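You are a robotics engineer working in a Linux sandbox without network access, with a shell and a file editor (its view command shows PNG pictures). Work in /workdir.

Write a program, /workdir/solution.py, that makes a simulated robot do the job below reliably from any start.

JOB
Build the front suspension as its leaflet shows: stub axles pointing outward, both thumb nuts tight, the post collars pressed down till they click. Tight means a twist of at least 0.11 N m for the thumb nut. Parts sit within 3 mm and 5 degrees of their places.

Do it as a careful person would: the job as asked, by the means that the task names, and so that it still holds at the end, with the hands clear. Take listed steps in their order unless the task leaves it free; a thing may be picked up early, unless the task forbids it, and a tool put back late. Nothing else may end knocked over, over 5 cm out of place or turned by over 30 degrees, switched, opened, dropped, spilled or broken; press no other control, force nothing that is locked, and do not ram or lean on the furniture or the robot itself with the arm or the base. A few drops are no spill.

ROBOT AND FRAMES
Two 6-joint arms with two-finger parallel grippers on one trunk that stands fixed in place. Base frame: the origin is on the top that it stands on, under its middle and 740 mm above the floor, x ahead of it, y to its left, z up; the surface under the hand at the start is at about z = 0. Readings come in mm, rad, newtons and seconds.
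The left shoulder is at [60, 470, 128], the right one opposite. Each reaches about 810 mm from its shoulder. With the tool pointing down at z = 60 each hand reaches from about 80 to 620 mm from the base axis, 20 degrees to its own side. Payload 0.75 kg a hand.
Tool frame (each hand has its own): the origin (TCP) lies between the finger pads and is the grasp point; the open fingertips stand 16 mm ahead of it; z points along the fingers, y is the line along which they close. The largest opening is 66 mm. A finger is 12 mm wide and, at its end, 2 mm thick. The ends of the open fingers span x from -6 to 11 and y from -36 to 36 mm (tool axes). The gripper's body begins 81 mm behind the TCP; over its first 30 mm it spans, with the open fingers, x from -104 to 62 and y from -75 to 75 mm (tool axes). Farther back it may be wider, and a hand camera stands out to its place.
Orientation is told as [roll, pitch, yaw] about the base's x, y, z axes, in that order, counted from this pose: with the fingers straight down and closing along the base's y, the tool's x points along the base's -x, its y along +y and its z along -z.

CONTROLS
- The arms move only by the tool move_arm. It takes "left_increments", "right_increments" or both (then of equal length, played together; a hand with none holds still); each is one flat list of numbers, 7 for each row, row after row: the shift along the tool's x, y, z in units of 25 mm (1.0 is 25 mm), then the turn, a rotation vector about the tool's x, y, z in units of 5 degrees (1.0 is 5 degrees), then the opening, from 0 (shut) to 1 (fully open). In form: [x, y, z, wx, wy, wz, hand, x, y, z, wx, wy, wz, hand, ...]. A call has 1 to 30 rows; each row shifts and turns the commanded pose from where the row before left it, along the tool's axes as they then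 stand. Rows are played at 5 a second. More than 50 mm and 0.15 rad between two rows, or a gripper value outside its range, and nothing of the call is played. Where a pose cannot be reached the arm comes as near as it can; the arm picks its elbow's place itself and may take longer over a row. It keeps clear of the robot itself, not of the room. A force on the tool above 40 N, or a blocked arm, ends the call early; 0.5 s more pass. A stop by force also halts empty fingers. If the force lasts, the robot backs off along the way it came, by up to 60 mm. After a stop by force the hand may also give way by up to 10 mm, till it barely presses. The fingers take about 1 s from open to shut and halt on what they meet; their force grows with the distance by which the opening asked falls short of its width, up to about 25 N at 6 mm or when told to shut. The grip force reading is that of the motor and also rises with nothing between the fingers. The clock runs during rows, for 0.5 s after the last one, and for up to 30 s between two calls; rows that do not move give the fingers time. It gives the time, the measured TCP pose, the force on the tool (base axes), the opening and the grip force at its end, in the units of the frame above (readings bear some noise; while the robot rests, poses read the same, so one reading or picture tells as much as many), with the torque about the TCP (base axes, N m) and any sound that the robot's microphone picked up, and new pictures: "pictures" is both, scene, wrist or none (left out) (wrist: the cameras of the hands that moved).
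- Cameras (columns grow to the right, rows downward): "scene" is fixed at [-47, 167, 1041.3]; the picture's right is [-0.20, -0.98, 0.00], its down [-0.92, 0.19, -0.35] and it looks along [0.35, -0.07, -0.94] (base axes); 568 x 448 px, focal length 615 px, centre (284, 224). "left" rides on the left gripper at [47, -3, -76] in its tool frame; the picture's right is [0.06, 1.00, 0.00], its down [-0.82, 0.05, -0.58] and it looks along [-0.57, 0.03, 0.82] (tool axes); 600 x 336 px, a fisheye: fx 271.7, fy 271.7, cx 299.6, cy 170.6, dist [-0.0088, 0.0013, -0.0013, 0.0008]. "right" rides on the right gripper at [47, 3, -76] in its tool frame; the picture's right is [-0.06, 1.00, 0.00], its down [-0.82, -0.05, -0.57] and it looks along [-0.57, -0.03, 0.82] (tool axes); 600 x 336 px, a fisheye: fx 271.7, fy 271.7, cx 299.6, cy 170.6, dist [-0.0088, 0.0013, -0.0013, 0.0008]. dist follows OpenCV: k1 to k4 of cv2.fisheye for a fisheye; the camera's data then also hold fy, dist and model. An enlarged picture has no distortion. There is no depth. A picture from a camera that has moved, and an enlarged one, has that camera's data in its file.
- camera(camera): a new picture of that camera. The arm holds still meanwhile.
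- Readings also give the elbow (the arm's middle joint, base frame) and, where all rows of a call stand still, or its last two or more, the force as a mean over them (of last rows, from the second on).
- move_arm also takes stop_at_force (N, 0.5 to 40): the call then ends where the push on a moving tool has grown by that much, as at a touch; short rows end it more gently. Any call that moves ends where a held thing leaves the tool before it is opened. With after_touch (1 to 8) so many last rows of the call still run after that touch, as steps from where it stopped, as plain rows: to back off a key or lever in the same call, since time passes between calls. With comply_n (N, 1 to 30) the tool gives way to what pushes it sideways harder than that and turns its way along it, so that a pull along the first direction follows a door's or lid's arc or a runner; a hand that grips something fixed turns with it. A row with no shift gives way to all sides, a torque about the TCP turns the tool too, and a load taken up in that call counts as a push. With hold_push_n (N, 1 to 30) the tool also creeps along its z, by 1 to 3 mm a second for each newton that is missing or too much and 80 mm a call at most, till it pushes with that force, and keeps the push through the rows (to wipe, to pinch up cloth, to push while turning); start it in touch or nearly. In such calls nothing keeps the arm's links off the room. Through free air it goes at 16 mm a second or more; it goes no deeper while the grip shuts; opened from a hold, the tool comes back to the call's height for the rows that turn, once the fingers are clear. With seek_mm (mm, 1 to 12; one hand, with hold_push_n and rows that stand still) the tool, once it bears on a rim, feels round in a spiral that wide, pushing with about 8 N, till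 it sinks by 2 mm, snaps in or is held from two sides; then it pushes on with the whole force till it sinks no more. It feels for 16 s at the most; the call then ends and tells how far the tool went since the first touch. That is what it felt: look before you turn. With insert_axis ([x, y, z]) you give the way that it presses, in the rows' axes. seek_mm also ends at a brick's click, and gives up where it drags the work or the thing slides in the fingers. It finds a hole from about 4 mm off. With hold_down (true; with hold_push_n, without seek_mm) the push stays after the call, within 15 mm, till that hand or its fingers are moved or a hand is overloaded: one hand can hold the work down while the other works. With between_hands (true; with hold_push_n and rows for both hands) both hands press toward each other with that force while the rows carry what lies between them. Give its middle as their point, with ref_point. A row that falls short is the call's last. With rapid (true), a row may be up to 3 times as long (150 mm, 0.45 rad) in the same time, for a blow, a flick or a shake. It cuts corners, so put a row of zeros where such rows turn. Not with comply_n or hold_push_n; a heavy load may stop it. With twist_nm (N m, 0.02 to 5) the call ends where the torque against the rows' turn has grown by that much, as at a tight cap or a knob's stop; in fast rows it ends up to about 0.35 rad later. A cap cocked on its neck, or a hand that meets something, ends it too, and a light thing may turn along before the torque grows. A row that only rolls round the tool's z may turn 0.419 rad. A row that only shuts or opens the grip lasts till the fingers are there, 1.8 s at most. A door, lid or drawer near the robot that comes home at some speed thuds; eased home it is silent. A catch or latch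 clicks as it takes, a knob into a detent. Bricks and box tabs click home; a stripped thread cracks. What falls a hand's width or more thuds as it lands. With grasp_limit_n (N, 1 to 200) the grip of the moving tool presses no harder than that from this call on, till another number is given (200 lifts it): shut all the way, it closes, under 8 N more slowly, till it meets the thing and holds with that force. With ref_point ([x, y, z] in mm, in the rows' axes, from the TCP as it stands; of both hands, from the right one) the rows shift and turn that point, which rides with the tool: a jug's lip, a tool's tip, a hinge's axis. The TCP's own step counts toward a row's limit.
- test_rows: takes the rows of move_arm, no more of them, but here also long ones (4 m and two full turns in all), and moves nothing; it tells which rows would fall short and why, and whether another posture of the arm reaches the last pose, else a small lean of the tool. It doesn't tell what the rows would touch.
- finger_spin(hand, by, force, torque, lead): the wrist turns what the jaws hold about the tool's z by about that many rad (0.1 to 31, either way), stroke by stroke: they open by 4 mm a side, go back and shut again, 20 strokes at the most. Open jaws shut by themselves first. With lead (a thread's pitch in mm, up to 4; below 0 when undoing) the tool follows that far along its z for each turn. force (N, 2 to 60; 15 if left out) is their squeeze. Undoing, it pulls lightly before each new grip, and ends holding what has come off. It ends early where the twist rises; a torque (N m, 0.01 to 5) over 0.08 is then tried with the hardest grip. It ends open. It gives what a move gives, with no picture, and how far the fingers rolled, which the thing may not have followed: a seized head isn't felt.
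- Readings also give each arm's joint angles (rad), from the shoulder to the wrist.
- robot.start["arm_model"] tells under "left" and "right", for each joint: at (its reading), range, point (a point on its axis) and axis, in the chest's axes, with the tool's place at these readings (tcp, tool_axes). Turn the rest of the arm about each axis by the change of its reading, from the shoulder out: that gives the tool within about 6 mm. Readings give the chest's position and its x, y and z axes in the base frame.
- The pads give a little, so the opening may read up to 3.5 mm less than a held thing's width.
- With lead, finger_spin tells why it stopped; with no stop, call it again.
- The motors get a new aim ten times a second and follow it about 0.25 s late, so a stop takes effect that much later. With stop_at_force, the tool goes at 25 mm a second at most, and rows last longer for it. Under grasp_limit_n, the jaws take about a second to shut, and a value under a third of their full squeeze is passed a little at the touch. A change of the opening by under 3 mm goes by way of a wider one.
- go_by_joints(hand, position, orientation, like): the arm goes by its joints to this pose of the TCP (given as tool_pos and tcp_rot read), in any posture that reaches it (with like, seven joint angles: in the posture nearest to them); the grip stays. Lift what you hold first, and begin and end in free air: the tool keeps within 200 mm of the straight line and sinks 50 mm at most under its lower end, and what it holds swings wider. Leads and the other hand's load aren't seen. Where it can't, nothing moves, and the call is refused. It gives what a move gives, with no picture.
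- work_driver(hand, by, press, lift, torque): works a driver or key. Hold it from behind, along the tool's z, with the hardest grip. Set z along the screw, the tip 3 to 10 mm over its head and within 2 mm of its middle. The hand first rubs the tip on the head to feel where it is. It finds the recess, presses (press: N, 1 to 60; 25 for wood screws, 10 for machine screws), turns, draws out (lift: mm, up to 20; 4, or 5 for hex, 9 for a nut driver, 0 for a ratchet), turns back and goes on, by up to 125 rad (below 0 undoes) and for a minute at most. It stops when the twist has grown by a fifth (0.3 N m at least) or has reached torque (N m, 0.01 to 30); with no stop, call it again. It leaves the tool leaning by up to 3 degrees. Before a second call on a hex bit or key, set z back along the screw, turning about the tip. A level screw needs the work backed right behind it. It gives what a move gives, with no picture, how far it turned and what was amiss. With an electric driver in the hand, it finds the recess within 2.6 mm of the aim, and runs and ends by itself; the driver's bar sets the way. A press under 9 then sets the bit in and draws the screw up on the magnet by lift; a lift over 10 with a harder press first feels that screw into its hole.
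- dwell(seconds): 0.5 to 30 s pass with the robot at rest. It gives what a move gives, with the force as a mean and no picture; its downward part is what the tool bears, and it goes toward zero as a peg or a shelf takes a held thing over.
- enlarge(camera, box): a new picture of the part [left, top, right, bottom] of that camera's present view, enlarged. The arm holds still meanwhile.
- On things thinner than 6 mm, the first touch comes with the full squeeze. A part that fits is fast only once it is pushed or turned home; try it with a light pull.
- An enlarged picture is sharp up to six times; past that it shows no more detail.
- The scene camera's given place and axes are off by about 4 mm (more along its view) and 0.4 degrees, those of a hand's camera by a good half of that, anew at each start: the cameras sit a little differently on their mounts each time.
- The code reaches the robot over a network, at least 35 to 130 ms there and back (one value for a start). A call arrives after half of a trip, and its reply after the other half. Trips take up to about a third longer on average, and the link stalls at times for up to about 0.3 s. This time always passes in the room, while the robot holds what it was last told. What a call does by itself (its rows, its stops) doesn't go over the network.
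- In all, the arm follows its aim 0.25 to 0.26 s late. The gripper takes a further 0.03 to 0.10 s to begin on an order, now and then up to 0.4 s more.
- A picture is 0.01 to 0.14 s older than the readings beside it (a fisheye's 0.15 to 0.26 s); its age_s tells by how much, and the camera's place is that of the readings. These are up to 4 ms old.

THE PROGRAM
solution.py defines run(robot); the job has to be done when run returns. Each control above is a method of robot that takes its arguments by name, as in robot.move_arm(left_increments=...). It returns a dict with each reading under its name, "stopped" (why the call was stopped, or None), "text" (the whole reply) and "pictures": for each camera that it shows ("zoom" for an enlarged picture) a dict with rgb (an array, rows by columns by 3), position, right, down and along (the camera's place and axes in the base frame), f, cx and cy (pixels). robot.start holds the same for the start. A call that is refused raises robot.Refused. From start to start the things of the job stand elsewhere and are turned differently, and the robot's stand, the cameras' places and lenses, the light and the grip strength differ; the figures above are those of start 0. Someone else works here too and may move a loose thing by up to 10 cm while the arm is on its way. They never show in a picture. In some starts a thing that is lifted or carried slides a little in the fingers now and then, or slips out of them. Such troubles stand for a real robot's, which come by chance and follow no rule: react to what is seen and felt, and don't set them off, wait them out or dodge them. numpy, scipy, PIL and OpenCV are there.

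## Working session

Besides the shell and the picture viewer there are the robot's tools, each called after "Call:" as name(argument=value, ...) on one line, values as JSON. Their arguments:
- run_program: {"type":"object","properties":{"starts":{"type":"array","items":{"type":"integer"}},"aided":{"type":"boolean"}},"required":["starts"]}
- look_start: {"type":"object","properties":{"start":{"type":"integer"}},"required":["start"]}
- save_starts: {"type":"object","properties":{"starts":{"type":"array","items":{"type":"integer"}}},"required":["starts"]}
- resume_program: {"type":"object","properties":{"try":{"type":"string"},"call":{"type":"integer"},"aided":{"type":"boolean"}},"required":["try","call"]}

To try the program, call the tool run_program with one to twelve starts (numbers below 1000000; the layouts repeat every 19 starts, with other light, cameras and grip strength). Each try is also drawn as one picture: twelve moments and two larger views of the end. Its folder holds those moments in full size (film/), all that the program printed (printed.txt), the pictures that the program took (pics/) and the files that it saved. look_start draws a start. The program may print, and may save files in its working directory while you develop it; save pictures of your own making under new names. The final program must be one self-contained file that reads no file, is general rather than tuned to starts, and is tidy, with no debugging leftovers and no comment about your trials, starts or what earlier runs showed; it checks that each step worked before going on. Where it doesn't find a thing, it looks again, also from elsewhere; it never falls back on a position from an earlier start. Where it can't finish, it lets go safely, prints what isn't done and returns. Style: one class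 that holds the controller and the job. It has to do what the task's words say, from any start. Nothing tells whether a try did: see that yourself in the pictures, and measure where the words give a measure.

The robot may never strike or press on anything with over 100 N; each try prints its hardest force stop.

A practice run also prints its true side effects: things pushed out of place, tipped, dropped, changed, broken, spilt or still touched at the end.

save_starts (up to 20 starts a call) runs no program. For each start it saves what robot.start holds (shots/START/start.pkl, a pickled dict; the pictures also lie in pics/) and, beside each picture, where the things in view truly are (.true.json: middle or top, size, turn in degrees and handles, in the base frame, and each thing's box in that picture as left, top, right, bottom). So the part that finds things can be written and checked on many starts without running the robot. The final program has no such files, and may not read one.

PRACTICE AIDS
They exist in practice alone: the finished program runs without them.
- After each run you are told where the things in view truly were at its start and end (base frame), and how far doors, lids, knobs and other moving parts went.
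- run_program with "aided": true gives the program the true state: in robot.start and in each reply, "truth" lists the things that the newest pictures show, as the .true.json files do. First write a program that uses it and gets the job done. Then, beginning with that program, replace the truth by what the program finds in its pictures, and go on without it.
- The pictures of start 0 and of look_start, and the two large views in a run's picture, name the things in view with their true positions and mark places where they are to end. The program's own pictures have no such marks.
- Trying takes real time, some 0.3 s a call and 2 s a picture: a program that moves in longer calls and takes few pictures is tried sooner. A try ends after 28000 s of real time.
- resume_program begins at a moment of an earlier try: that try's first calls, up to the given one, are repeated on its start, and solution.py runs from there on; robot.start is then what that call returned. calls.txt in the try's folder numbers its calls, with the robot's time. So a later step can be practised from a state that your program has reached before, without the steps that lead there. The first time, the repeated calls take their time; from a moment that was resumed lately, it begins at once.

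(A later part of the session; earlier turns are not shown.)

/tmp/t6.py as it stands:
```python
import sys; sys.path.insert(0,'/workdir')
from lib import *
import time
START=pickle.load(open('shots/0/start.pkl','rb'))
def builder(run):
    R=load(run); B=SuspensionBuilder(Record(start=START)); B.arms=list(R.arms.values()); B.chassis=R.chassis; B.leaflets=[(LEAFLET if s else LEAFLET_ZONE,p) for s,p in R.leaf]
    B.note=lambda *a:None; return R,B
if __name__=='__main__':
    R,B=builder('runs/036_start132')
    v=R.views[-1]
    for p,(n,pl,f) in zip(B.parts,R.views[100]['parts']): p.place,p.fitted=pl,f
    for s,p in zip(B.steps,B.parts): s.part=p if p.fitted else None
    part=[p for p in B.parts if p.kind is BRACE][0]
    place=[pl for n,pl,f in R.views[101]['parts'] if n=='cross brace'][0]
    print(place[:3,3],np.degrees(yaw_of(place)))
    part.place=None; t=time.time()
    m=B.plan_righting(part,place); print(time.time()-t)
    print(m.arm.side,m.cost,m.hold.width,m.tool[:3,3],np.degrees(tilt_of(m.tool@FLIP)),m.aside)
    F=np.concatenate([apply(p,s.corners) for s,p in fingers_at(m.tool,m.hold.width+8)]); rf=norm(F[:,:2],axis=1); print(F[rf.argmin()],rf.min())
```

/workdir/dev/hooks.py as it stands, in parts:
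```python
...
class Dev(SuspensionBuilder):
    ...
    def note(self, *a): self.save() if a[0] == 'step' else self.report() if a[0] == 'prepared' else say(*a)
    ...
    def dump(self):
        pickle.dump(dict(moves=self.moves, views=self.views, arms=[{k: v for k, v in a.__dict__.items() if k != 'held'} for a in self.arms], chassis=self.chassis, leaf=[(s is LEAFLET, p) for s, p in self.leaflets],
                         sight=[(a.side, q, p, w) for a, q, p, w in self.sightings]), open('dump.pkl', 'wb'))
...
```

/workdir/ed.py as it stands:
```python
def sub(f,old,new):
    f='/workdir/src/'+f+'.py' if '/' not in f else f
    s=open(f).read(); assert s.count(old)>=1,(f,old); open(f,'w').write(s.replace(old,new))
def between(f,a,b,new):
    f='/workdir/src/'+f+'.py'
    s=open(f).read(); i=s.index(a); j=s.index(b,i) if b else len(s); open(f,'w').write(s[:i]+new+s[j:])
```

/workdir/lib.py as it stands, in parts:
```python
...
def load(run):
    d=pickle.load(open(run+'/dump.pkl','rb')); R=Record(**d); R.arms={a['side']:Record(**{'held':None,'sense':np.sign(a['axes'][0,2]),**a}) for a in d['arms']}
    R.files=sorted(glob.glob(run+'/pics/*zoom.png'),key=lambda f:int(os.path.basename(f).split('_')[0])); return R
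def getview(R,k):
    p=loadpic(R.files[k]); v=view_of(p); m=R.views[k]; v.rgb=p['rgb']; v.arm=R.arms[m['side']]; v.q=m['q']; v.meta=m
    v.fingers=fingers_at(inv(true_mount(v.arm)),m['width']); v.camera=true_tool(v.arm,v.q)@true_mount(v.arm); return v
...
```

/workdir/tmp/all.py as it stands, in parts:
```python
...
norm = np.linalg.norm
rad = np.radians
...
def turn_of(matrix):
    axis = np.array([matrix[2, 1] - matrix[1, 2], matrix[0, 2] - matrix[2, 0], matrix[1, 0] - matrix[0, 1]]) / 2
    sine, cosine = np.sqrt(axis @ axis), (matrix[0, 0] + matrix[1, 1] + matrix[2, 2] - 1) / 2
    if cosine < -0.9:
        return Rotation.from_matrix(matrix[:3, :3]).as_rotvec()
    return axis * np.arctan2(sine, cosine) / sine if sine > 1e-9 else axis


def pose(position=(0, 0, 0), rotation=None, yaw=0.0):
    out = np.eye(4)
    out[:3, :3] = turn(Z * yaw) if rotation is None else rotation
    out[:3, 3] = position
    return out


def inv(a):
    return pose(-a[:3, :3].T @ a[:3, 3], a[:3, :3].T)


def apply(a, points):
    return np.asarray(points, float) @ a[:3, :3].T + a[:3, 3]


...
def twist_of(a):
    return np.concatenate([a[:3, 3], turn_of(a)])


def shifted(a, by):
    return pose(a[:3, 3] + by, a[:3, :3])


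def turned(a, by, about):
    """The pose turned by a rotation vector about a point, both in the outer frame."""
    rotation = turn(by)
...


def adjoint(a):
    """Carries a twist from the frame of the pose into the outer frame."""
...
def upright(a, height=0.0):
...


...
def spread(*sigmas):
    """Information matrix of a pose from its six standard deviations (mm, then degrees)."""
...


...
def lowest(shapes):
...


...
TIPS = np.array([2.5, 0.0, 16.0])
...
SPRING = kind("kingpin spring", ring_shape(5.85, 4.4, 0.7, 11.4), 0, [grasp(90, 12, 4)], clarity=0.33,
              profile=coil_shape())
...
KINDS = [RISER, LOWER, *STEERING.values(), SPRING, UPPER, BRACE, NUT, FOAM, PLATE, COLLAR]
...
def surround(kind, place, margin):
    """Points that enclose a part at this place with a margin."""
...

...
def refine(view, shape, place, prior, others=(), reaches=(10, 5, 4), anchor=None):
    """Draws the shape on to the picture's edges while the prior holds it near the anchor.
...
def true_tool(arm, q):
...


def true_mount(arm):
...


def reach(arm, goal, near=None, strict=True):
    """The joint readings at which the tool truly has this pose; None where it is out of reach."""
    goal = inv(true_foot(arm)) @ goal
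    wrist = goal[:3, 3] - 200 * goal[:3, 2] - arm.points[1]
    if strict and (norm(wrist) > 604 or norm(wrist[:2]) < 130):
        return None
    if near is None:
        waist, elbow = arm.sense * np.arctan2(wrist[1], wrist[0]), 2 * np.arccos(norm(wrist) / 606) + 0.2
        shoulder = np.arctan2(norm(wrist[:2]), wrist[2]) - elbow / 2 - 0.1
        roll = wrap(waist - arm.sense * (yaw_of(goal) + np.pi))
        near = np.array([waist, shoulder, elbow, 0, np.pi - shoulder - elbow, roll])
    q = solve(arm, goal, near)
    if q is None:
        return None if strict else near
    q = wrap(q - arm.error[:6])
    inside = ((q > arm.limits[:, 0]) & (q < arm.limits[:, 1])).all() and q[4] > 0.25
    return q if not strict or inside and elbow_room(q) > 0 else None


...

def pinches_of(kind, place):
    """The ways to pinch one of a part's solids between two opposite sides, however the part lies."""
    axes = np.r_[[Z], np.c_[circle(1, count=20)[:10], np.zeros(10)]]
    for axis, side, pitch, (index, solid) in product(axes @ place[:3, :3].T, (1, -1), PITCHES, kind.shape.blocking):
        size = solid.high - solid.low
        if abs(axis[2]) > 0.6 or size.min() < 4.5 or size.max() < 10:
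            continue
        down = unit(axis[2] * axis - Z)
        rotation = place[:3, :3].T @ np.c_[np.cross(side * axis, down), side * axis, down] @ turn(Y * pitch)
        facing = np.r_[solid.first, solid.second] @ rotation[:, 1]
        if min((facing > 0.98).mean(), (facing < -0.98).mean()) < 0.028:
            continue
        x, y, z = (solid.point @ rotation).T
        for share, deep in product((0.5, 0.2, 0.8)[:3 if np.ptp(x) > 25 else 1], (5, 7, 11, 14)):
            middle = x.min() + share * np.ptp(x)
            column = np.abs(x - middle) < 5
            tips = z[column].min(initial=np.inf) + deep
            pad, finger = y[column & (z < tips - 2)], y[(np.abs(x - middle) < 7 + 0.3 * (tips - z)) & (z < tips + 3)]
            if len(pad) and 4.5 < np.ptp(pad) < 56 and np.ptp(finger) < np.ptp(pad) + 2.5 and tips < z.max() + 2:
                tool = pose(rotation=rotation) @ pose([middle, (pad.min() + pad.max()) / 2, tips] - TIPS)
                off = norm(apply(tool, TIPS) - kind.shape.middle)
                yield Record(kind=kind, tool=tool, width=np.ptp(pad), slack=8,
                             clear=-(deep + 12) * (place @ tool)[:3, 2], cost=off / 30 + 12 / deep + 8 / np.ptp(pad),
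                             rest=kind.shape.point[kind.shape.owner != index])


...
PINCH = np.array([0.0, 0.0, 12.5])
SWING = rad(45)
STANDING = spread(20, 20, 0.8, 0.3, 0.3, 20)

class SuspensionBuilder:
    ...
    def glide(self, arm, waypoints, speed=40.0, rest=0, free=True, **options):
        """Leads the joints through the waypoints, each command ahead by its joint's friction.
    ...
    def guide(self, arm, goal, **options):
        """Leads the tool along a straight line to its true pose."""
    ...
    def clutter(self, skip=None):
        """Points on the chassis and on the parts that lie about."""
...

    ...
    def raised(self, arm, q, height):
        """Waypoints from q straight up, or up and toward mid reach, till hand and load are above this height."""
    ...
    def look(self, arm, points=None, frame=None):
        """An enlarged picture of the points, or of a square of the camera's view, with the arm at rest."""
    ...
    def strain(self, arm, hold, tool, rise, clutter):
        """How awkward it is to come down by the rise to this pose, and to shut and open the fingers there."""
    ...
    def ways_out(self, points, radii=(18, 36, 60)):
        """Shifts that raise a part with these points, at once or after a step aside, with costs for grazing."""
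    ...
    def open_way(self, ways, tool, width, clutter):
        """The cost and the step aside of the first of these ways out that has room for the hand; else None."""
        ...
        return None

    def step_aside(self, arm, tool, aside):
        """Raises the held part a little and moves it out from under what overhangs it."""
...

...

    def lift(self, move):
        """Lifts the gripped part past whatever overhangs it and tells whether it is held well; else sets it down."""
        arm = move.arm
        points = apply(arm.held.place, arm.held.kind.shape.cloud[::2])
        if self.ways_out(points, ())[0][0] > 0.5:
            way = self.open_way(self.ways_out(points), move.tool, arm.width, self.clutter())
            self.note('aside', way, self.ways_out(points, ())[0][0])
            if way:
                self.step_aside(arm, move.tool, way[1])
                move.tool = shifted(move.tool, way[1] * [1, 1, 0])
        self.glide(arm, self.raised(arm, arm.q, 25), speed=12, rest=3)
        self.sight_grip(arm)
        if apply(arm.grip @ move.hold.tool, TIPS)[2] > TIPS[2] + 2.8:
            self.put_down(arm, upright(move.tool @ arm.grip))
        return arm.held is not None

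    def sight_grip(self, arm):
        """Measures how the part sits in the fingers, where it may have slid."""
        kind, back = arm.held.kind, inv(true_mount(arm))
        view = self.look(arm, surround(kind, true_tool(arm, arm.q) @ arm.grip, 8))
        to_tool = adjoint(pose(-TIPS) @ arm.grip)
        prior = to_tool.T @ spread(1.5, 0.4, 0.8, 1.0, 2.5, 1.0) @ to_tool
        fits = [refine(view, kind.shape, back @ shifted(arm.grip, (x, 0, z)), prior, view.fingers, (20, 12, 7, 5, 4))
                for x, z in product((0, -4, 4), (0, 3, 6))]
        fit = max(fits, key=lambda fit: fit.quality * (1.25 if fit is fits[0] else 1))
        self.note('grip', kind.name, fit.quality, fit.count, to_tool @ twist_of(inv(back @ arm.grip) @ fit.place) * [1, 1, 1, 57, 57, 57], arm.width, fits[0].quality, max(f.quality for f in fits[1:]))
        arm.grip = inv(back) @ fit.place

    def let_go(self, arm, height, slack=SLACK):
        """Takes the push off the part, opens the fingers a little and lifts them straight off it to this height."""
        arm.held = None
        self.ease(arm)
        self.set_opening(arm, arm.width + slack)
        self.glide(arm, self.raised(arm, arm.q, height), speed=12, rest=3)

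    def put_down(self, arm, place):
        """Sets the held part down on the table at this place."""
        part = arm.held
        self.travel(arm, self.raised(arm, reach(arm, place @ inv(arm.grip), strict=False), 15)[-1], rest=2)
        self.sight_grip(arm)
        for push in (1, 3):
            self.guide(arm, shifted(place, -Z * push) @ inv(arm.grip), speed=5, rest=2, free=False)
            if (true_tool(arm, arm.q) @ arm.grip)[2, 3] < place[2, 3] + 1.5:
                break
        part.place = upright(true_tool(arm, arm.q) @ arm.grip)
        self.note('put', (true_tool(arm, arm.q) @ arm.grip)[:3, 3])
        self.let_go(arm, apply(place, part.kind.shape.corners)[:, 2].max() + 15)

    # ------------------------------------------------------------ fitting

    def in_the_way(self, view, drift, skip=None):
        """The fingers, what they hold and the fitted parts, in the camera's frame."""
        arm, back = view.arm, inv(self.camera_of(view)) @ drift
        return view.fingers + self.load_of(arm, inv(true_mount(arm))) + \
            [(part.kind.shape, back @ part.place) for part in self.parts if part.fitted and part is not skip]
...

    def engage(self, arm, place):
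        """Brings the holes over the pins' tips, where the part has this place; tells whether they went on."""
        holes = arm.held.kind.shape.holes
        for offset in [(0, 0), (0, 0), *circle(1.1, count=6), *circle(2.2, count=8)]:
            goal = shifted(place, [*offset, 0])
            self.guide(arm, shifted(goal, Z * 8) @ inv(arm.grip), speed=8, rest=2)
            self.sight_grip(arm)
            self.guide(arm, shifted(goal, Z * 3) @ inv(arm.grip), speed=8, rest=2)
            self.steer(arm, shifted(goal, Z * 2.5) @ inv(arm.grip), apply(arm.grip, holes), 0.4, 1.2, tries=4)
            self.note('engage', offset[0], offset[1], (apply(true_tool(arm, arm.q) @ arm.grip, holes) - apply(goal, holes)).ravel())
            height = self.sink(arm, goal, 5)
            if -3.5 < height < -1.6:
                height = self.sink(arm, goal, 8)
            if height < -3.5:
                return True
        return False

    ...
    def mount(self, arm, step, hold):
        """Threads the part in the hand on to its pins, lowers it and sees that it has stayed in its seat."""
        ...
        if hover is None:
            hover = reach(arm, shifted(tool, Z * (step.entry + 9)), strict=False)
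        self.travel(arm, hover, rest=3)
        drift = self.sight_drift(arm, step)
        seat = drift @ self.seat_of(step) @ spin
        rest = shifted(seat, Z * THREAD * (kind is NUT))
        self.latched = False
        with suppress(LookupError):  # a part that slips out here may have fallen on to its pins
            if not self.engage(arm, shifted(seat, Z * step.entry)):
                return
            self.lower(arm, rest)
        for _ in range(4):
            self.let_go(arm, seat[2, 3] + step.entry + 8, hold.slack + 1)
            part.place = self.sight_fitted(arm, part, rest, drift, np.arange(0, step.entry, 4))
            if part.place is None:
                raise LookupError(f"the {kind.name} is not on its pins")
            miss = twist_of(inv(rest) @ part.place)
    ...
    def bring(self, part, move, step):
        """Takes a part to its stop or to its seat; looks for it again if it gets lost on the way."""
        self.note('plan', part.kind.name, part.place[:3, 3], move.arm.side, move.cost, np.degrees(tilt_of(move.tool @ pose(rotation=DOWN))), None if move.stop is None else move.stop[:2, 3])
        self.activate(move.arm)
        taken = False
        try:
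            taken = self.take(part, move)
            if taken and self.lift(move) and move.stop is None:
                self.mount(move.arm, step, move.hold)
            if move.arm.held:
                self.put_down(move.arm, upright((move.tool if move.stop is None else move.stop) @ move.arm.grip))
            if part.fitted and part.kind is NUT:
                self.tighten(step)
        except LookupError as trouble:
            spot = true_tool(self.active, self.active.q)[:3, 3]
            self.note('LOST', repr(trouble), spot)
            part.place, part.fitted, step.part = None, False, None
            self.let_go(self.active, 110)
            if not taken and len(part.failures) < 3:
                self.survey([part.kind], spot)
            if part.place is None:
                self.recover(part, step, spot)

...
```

View /workdir/tmp/sp.png

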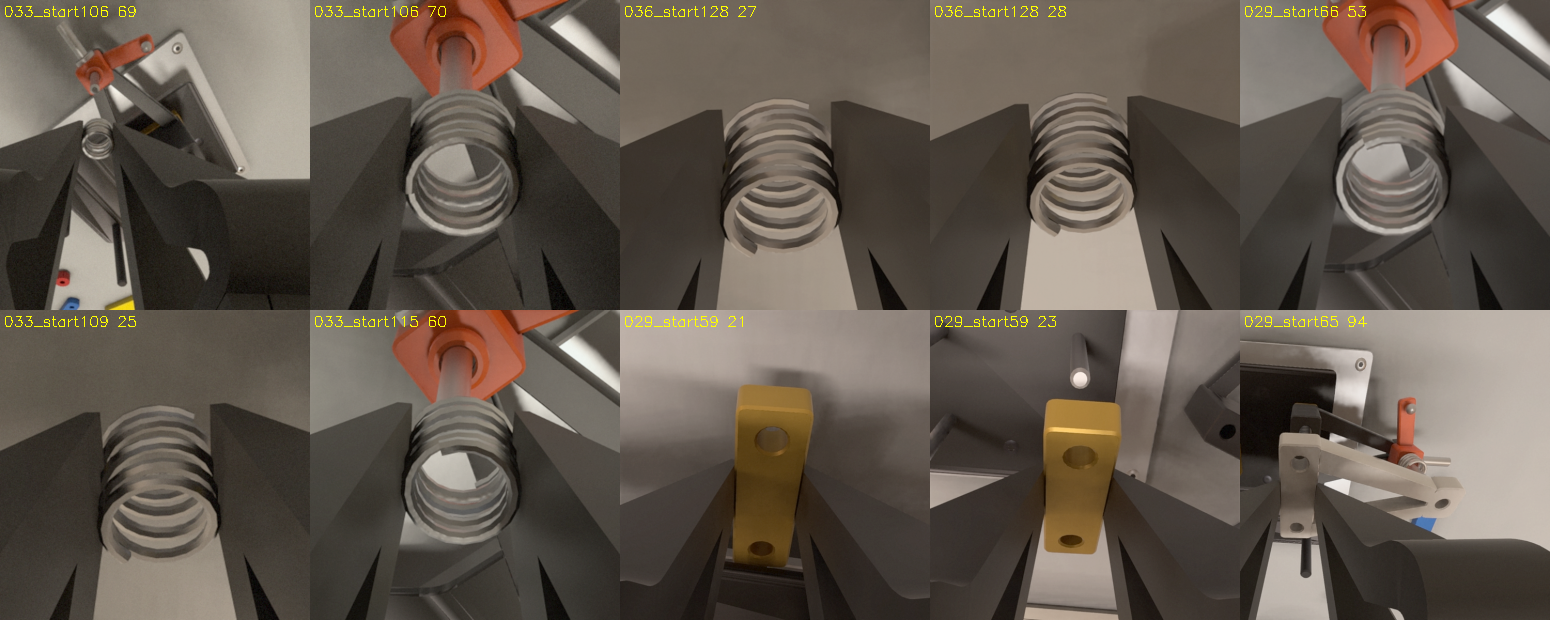

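```bash
cd /workdir && export OMP_NUM_THREADS=1 && python - <<'E'
from ed import *
between('h_job','    def lift(self','    def let_go(self','''    def lift(self, move):
        """Lifts the gripped part past whatever overhangs it and tells whether it is held well."""
        arm = move.arm
        points = apply(arm.held.place, arm.held.kind.shape.cloud[::2])
        if self.ways_out(points, ())[0][0] > 0.5:
            way = self.open_way(self.ways_out(points), move.tool, arm.width, self.clutter())
            self.note('aside', way, self.ways_out(points, ())[0][0])
            if way:
                self.step_aside(arm, move.tool, way[1])
                move.tool = shifted(move.tool, way[1] * [1, 1, 0])
        self.glide(arm, self.raised(arm, arm.q, 25), speed=12, rest=3)
        self.sight_grip(arm)
        return apply(arm.grip @ move.hold.tool, TIPS)[2] < TIPS[2] + 2.8 and not has_pivoted(arm, move.hold)

    def sight_grip(self, arm):
        """Measures how the part sits in the fingers, where it may have slid or pivoted.

        No pivot is sought for a spring, whose turns look much like a tilted rim.
        """
        kind, back = arm.held.kind, inv(true_mount(arm))
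        view = self.look(arm, surround(kind, true_tool(arm, arm.q) @ arm.grip, 8))
        to_tool, fits = adjoint(pose(-TIPS) @ arm.grip), []
        for pivot, x, z in product([0] if kind is SPRING else PIVOTS, (0, -4, 4), (0, 3, 6)):
            prior = to_tool.T @ spread(1.5, 0.4, 0.8, 1.0, 5 if pivot else 2.5, 1.0) @ to_tool
            guess = turned(shifted(arm.grip, (x, 0, z)), Y * pivot, PINCH)
            fits.append(refine(view, kind.shape, back @ guess, prior, view.fingers, (20, 12, 7, 5, 4)))
        fit = max(fits, key=lambda fit: fit.quality * (1.25 if fit is fits[0] else 1))
        self.note('grip', kind.name, fit.quality, fit.count, to_tool @ twist_of(inv(back @ arm.grip) @ fit.place) * [1, 1, 1, 57, 57, 57], arm.width, fits[0].quality, max(f.quality for f in fits[1:]))
        arm.grip = inv(back) @ fit.place

''')
sub('h_job','''        self.let_go(arm, apply(place, part.kind.shape.corners)[:, 2].max() + 15)
''','''        self.let_go(arm, apply(place, part.kind.shape.corners)[:, 2].max() + 15)

    def lay_down(self, move, tool):
        """Sets the held part down under about this pose of the tool: flat, if the hand can lean as far as need be."""
        arm, place = move.arm, tool @ move.arm.grip
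        flat = self.strain(arm, move.hold, upright(place) @ inv(arm.grip), Z * 15, self.clutter()) < np.inf
        self.put_down(arm, upright(place) if flat else shifted(place, -Z * lowest([(arm.held.kind.shape, place)])))
''')
sub('h_job','''    def engage(self, arm, place):''','''    def engage(self, arm, hold, place):''')
sub('h_job','''            self.sight_grip(arm)
            self.guide(arm, shifted(goal, Z * 3)''','''            self.sight_grip(arm)
            if has_pivoted(arm, hold):
                break
            self.guide(arm, shifted(goal, Z * 3)''')
sub('h_job','self.engage(arm, shifted(seat','self.engage(arm, hold, shifted(seat')
sub('h_job','''            if taken and self.lift(move) and move.stop is None:
                self.mount(move.arm, step, move.hold)
            if move.arm.held:
                self.put_down(move.arm, upright((move.tool if move.stop is None else move.stop) @ move.arm.grip))
''','''            secure = taken and self.lift(move)
            if secure and move.stop is None:
                self.mount(move.arm, step, move.hold)
            if move.arm.held:
                self.lay_down(move, move.stop if secure and move.stop is not None else move.tool)
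''')
sub('h_job','''"""Takes a part to its stop or to its seat; looks for it again if it gets lost on the way."""''','''"""Takes a part to its stop or its seat, or back if it sits badly; looks for it again if it gets lost."""''')
sub('e_ctl','SWING = rad(45)\n','PIVOTS = rad([0, -12, 12, -24, 24])\nSWING = rad(45)\n')
sub('d_arm','''def pinches_of(kind, place):''','''def has_pivoted(arm, hold):
    """Whether the held part has turned between the finger pads too far to go on to its pins."""
    return abs(turn_of(arm.grip @ hold.tool)[1]) > rad(8)


def pinches_of(kind, place):''')
sub('d_arm','''        waist, elbow = arm.sense * np.arctan2(wrist[1], wrist[0]), 2 * np.arccos(norm(wrist) / 606) + 0.2
''','''        waist, elbow = arm.sense * np.arctan2(wrist[1], wrist[0]), 2 * np.arccos(min(norm(wrist) / 606, 1)) + 0.2
''')
E
cat > /tmp/g4.py <<'E'
import sys; sys.path.insert(0,'/tmp')
from t6 import *
rows=pickle.load(open('/tmp/grips.pkl','rb')); K={k.name:k for k in KINDS}
rng=np.random.default_rng(0)
sel=[r for r in rows if r[2]!='kingpin spring' and (r[2]=='thumb nut' or r[3]<0.36 or rng.random()<(0.5 if r[2]=='post collar' or 'steering' in r[2] else 0.2))][int(sys.argv[1])::2]
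cache={}; out=[]
for run,n,name,q,tw in sel:
    if run not in cache: cache={run:builder(run)}
    R,B=cache[run]; v=getview(R,n); arm=v.arm; arm.held=Record(kind=K[name]); arm.grip=g=v.meta['grip']; arm.q=v.q
    B.look=lambda *a,**k:v; got=[]; B.note=lambda *a:got.append(a)
    t=time.time(); B.sight_grip(arm); a=got[0]
    up=arm.grip[:3,2]; pitch=np.degrees(np.arctan2(up[0],-up[2])); p0=np.degrees(np.arctan2(g[0,2],-g[2,2]))
    out.append((name,a[4][4],pitch))
    if abs(a[4][4])>5 or abs(a[4]-tw)[:3].max()>0.9: print(run[5:],n,name,'old %.2f'%q,tw[[0,2,4]],'new %.2f'%a[2],a[4][[0,2,4]],'pitch %.0f -> %.0f'%(p0,pitch),'%.1fs'%(time.time()-t),flush=True)
pickle.dump(out,open('/tmp/g4_%s.pkl'%sys.argv[1],'wb')); print(len(out))
E
timeout 500 python /tmp/g4.py 0 > /tmp/ga.txt 2>&1 & timeout 500 python /tmp/g4.py 1 > /tmp/gb.txt 2>&1; wait; cat /tmp/ga.txt /tmp/gb.txt | cut -c1-170; python - <<'E'
import pickle,numpy as np
o=pickle.load(open('/tmp/g4_0.pkl','rb'))+pickle.load(open('/tmp/g4_1.pkl','rb'))
for k in sorted({x[0] for x in o}):
    p=np.array([x[2] for x in o if x[0]==k]); r=p-np.array([0,8,-8,16,-16,25,-25,35,-35,42,-42])[:,None]; r=r[abs(r).argmin(0),np.arange(len(p))]
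    d=np.array([x[1] for x in o if x[0]==k]); print(k,len(p),'step',np.percentile(d,[0,2,50,98,100]).round(1),'abs',np.percentile(p,[5,25,50,75,95]).round(1))
E
```

```text
029_start59 21 riser block old 0.23 [ 1.   -0.62 -0.39] new 0.62 [ 1.    0.37 14.31] pitch 0 -> -14 0.9s
029_start59 24 riser block old 0.27 [-4.91  2.32  0.78] new 0.37 [-4.56 -0.11 18.53] pitch -5 -> -24 0.9s
029_start60 84 thumb nut old 0.35 [-0.25 -0.16  0.17] new 0.31 [ 0.74 -0.28  1.86] pitch 0 -> -2 0.7s
029_start67 100 thumb nut old 0.31 [ 0.23 -0.43  0.58] new 0.25 [ 1.19 -0.51  2.03] pitch -1 -> -3 0.8s
029_start73 90 thumb nut old 0.32 [-0.54  0.26  0.56] new 0.30 [0.4  0.16 2.2 ] pitch 0 -> -2 0.8s
029_start73 102 thumb nut old 0.33 [-0.73  0.29  0.28] new 0.28 [0.3  0.16 2.03] pitch 0 -> -2 0.9s
029_start73 105 thumb nut old 0.33 [ 0.05 -0.13 -0.09] new 0.28 [ 1.05 -0.25  1.59] pitch -1 -> -2 0.8s
029_start74 85 thumb nut old 0.38 [-0.41  0.49  0.51] new 0.30 [ 1.   -0.12  2.94] pitch -8 -> -11 0.8s
029_start74 88 thumb nut old 0.34 [ 0.01 -0.   -0.05] new 0.25 [ 1.08 -0.17  1.66] pitch -9 -> -11 0.8s
029_start74 97 thumb nut old 0.37 [ 0.16 -0.26  0.08] new 0.31 [ 1.15 -0.36  1.77] pitch -0 -> -2 0.8s
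029_start75 100 thumb nut old 0.36 [-0.01  0.26  0.37] new 0.30 [0.9  0.22 2.  ] pitch 0 -> -2 0.8s
029_start75 103 thumb nut old 0.34 [-0.02  0.   -0.09] new 0.31 [ 0.9  -0.03  1.54] pitch -0 -> -2 0.8s
029_start75 110 thumb nut old 0.34 [ 0.1  -0.1   0.14] new 0.31 [ 1.01 -0.13  1.79] pitch -0 -> -2 0.8s
036_start133 122 bumper plate old 0.19 [-2.1   3.53  5.  ] new 0.72 [ 1.32  1.32 29.38] pitch 8 -> -22 1.2s
237
029_start59 23 riser block old 0.19 [4.99 3.87 5.37] new 0.67 [ 1.09  1.46 25.88] pitch 0 -> -26 0.9s
029_start60 86 thumb nut old 0.37 [ 0.06 -0.03 -0.04] new 0.31 [ 1.05 -0.15  1.57] pitch -0 -> -2 0.8s
029_start62 87 thumb nut old 0.38 [-0.28  0.09 -0.21] new 0.25 [ 1.12 -0.45  2.37] pitch -8 -> -10 0.7s
029_start63 101 thumb nut old 0.28 [-0.37  0.35  1.4 ] new 0.28 [0.54 0.31 2.55] pitch 0 -> -3 0.7s
029_start65 94 upper wishbone old 0.34 [1.62 0.69 8.26] new 0.64 [ 1.77  5.25 14.35] pitch -1 -> -15 1.5s
029_start67 98 thumb nut old 0.30 [-0.96 -0.35  0.64] new 0.29 [-0.02 -0.36  2.25] pitch 0 -> -2 0.8s
029_start73 92 thumb nut old 0.32 [ 0.06 -0.16  0.2 ] new 0.33 [ 0.98 -0.23  1.86] pitch -1 -> -2 0.8s
029_start73 104 thumb nut old 0.34 [0.05 0.01 0.38] new 0.28 [ 1.05 -0.12  2.05] pitch -0 -> -2 0.8s
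029_start73 106 thumb nut old 0.34 [ 0.02 -0.03  0.01] new 0.29 [ 1.01 -0.14  1.66] pitch -1 -> -2 0.8s
029_start74 87 thumb nut old 0.34 [ 0.15 -0.09  0.39] new 0.24 [ 1.33 -0.4   2.31] pitch -9 -> -11 0.8s
029_start74 95 thumb nut old 0.37 [-0.01  0.74  0.22] new 0.31 [1.01 0.63 2.  ] pitch 0 -> -2 0.8s
033_start116 26 riser block old 0.65 [0.51 0.36 9.39] new 0.65 [0.51 0.36 9.39] pitch 0 -> -9 1.0s
237
bumper plate 14 step [-0.2 -0.2  0.2 21.8 29.4] abs [-8.1 -0.6 -0.4 -0.1  0. ]
cross brace 29 step [-0.6 -0.5  0.1  0.3  0.4] abs [-16.2  -8.   -0.3   0.1   0.3]
foam bumper 11 step [-0.4 -0.4  0.   0.5  0.5] abs [-0.3 -0.1 -0.   0.2  0.3]
left steering block 50 step [-1.4 -1.4 -0.   1.   1.1] abs [-8.3 -0.4 -0.1  0.3 12.5]
lower wishbone 36 step [-0.7 -0.6 -0.   0.6  0.7] abs [-7.6 -0.1  0.3  0.5  8.6]
post collar 59 step [-0.5 -0.5  0.   0.2  0.2] abs [-0.1 -0.   0.1  0.2  0.4]
right steering block 44 step [-1.6 -1.   0.1  1.2  1.4] abs [-8.7 -1.  -0.5 -0.   0.1]
riser block 38 step [-0.4 -0.3  0.1 20.4 25.9] abs [-17.2  -0.4  -0.1  -0.    1.4]
thumb nut 154 step [-1.1 -0.1  1.7  2.7  3.2] abs [-11.   -2.4  -2.2  -2.    9. ]
upper wishbone 39 step [-0.5 -0.4  0.6  5.1 14.3] abs [-8.8 -1.3 -1.  -0.8  0. ]
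```

```bash
cd /workdir && ls && ls src old && diff -r src old/src_037 | head -300
```

```text
an11.py
an11b.py
an7.py
an7b.py
an7c.py
an9.py
col1.py
col2.py
det.py
det2.py
det3.py
det4.py
dev
dr.py
dr0.py
ed.py
findch.py
fit_c7.py
fitf.py
fitp.py
fitp2.py
fr1.py
fr2.py
gr.py
grid.py
leaf.py
leaf2.py
lf.py
lib.py
loc.py
loc2.py
mk.sh
mkfinal.py
mock.py
models.py
mos.py
mv.py
nm.py
old
pics
plan1.py
plan2.py
pr.py
rect.py
rp.py
runs
sheet.py
shots
sm.py
solution.py
spr.py
spr2.py
src
st1.py
start0
sv.py
sv2.py
sv3.py
sv4.py
t1.py
tmp
old:
ba0.py
devlib.py
fit_ch.py
fit_p.py
fit_q.py
lay.py
mont.py
solution_035.py
solution_037.py
src1
src_022
src_029
src_031
src_033
src_034
src_035
src_036
src_037

src:
a_geom.py
b_shapes.py
c_view.py
d_arm.py
e_ctl.py
f_find.py
g_hold.py
g_rescue.py
h_job.py
diff -r src/d_arm.py old/src_037/d_arm.py
85c85
<         waist, elbow = arm.sense * np.arctan2(wrist[1], wrist[0]), 2 * np.arccos(min(norm(wrist) / 606, 1)) + 0.2
---
>         waist, elbow = arm.sense * np.arctan2(wrist[1], wrist[0]), 2 * np.arccos(norm(wrist) / 606) + 0.2
124,128d123
< 
< 
< def has_pivoted(arm, hold):
<     """Whether the held part has turned between the finger pads too far to go on to its pins."""
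<     return abs(turn_of(arm.grip @ hold.tool)[1]) > rad(8)
diff -r src/e_ctl.py old/src_037/e_ctl.py
12d11
< PIVOTS = rad([0, -12, 12, -24, 24])
diff -r src/h_job.py old/src_037/h_job.py
49c49
<         """Lifts the gripped part past whatever overhangs it and tells whether it is held well."""
---
>         """Lifts the gripped part past whatever overhangs it and tells whether it is held well; else sets it down."""
60c60,62
<         return apply(arm.grip @ move.hold.tool, TIPS)[2] < TIPS[2] + 2.8 and not has_pivoted(arm, move.hold)
---
>         if apply(arm.grip @ move.hold.tool, TIPS)[2] > TIPS[2] + 2.8:
>             self.put_down(arm, upright(move.tool @ arm.grip))
>         return arm.held is not None
63,66c65
<         """Measures how the part sits in the fingers, where it may have slid or pivoted.
< 
<         No pivot is sought for a spring, whose turns look much like a tilted rim.
<         """
---
>         """Measures how the part sits in the fingers, where it may have slid."""
69,73c68,71
<         to_tool, fits = adjoint(pose(-TIPS) @ arm.grip), []
<         for pivot, x, z in product([0] if kind is SPRING else PIVOTS, (0, -4, 4), (0, 3, 6)):
<             prior = to_tool.T @ spread(1.5, 0.4, 0.8, 1.0, 5 if pivot else 2.5, 1.0) @ to_tool
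<             guess = turned(shifted(arm.grip, (x, 0, z)), Y * pivot, PINCH)
<             fits.append(refine(view, kind.shape, back @ guess, prior, view.fingers, (20, 12, 7, 5, 4)))
---
>         to_tool = adjoint(pose(-TIPS) @ arm.grip)
>         prior = to_tool.T @ spread(1.5, 0.4, 0.8, 1.0, 2.5, 1.0) @ to_tool
>         fits = [refine(view, kind.shape, back @ shifted(arm.grip, (x, 0, z)), prior, view.fingers, (20, 12, 7, 5, 4))
>                 for x, z in product((0, -4, 4), (0, 3, 6))]
98,103d95
<     def lay_down(self, move, tool):
<         """Sets the held part down under about this pose of the tool: flat, if the hand can lean as far as need be."""
<         arm, place = move.arm, tool @ move.arm.grip
<         flat = self.strain(arm, move.hold, upright(place) @ inv(arm.grip), Z * 15, self.clutter()) < np.inf
<         self.put_down(arm, upright(place) if flat else shifted(place, -Z * lowest([(arm.held.kind.shape, place)])))
< 
136c128
<     def engage(self, arm, hold, place):
---
>     def engage(self, arm, place):
143,144d134
<             if has_pivoted(arm, hold):
<                 break
195c185
<             if not self.engage(arm, hold, shifted(seat, Z * step.entry)):
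---
>             if not self.engage(arm, shifted(seat, Z * step.entry)):
321c311
<         """Takes a part to its stop or its seat, or back if it sits badly; looks for it again if it gets lost."""
---
>         """Takes a part to its stop or to its seat; looks for it again if it gets lost on the way."""
327,328c317
<             secure = taken and self.lift(move)
<             if secure and move.stop is None:
---
>             if taken and self.lift(move) and move.stop is None:
331c320
<                 self.lay_down(move, move.stop if secure and move.stop is not None else move.tool)
---
>                 self.put_down(move.arm, upright((move.tool if move.stop is None else move.stop) @ move.arm.grip))
```

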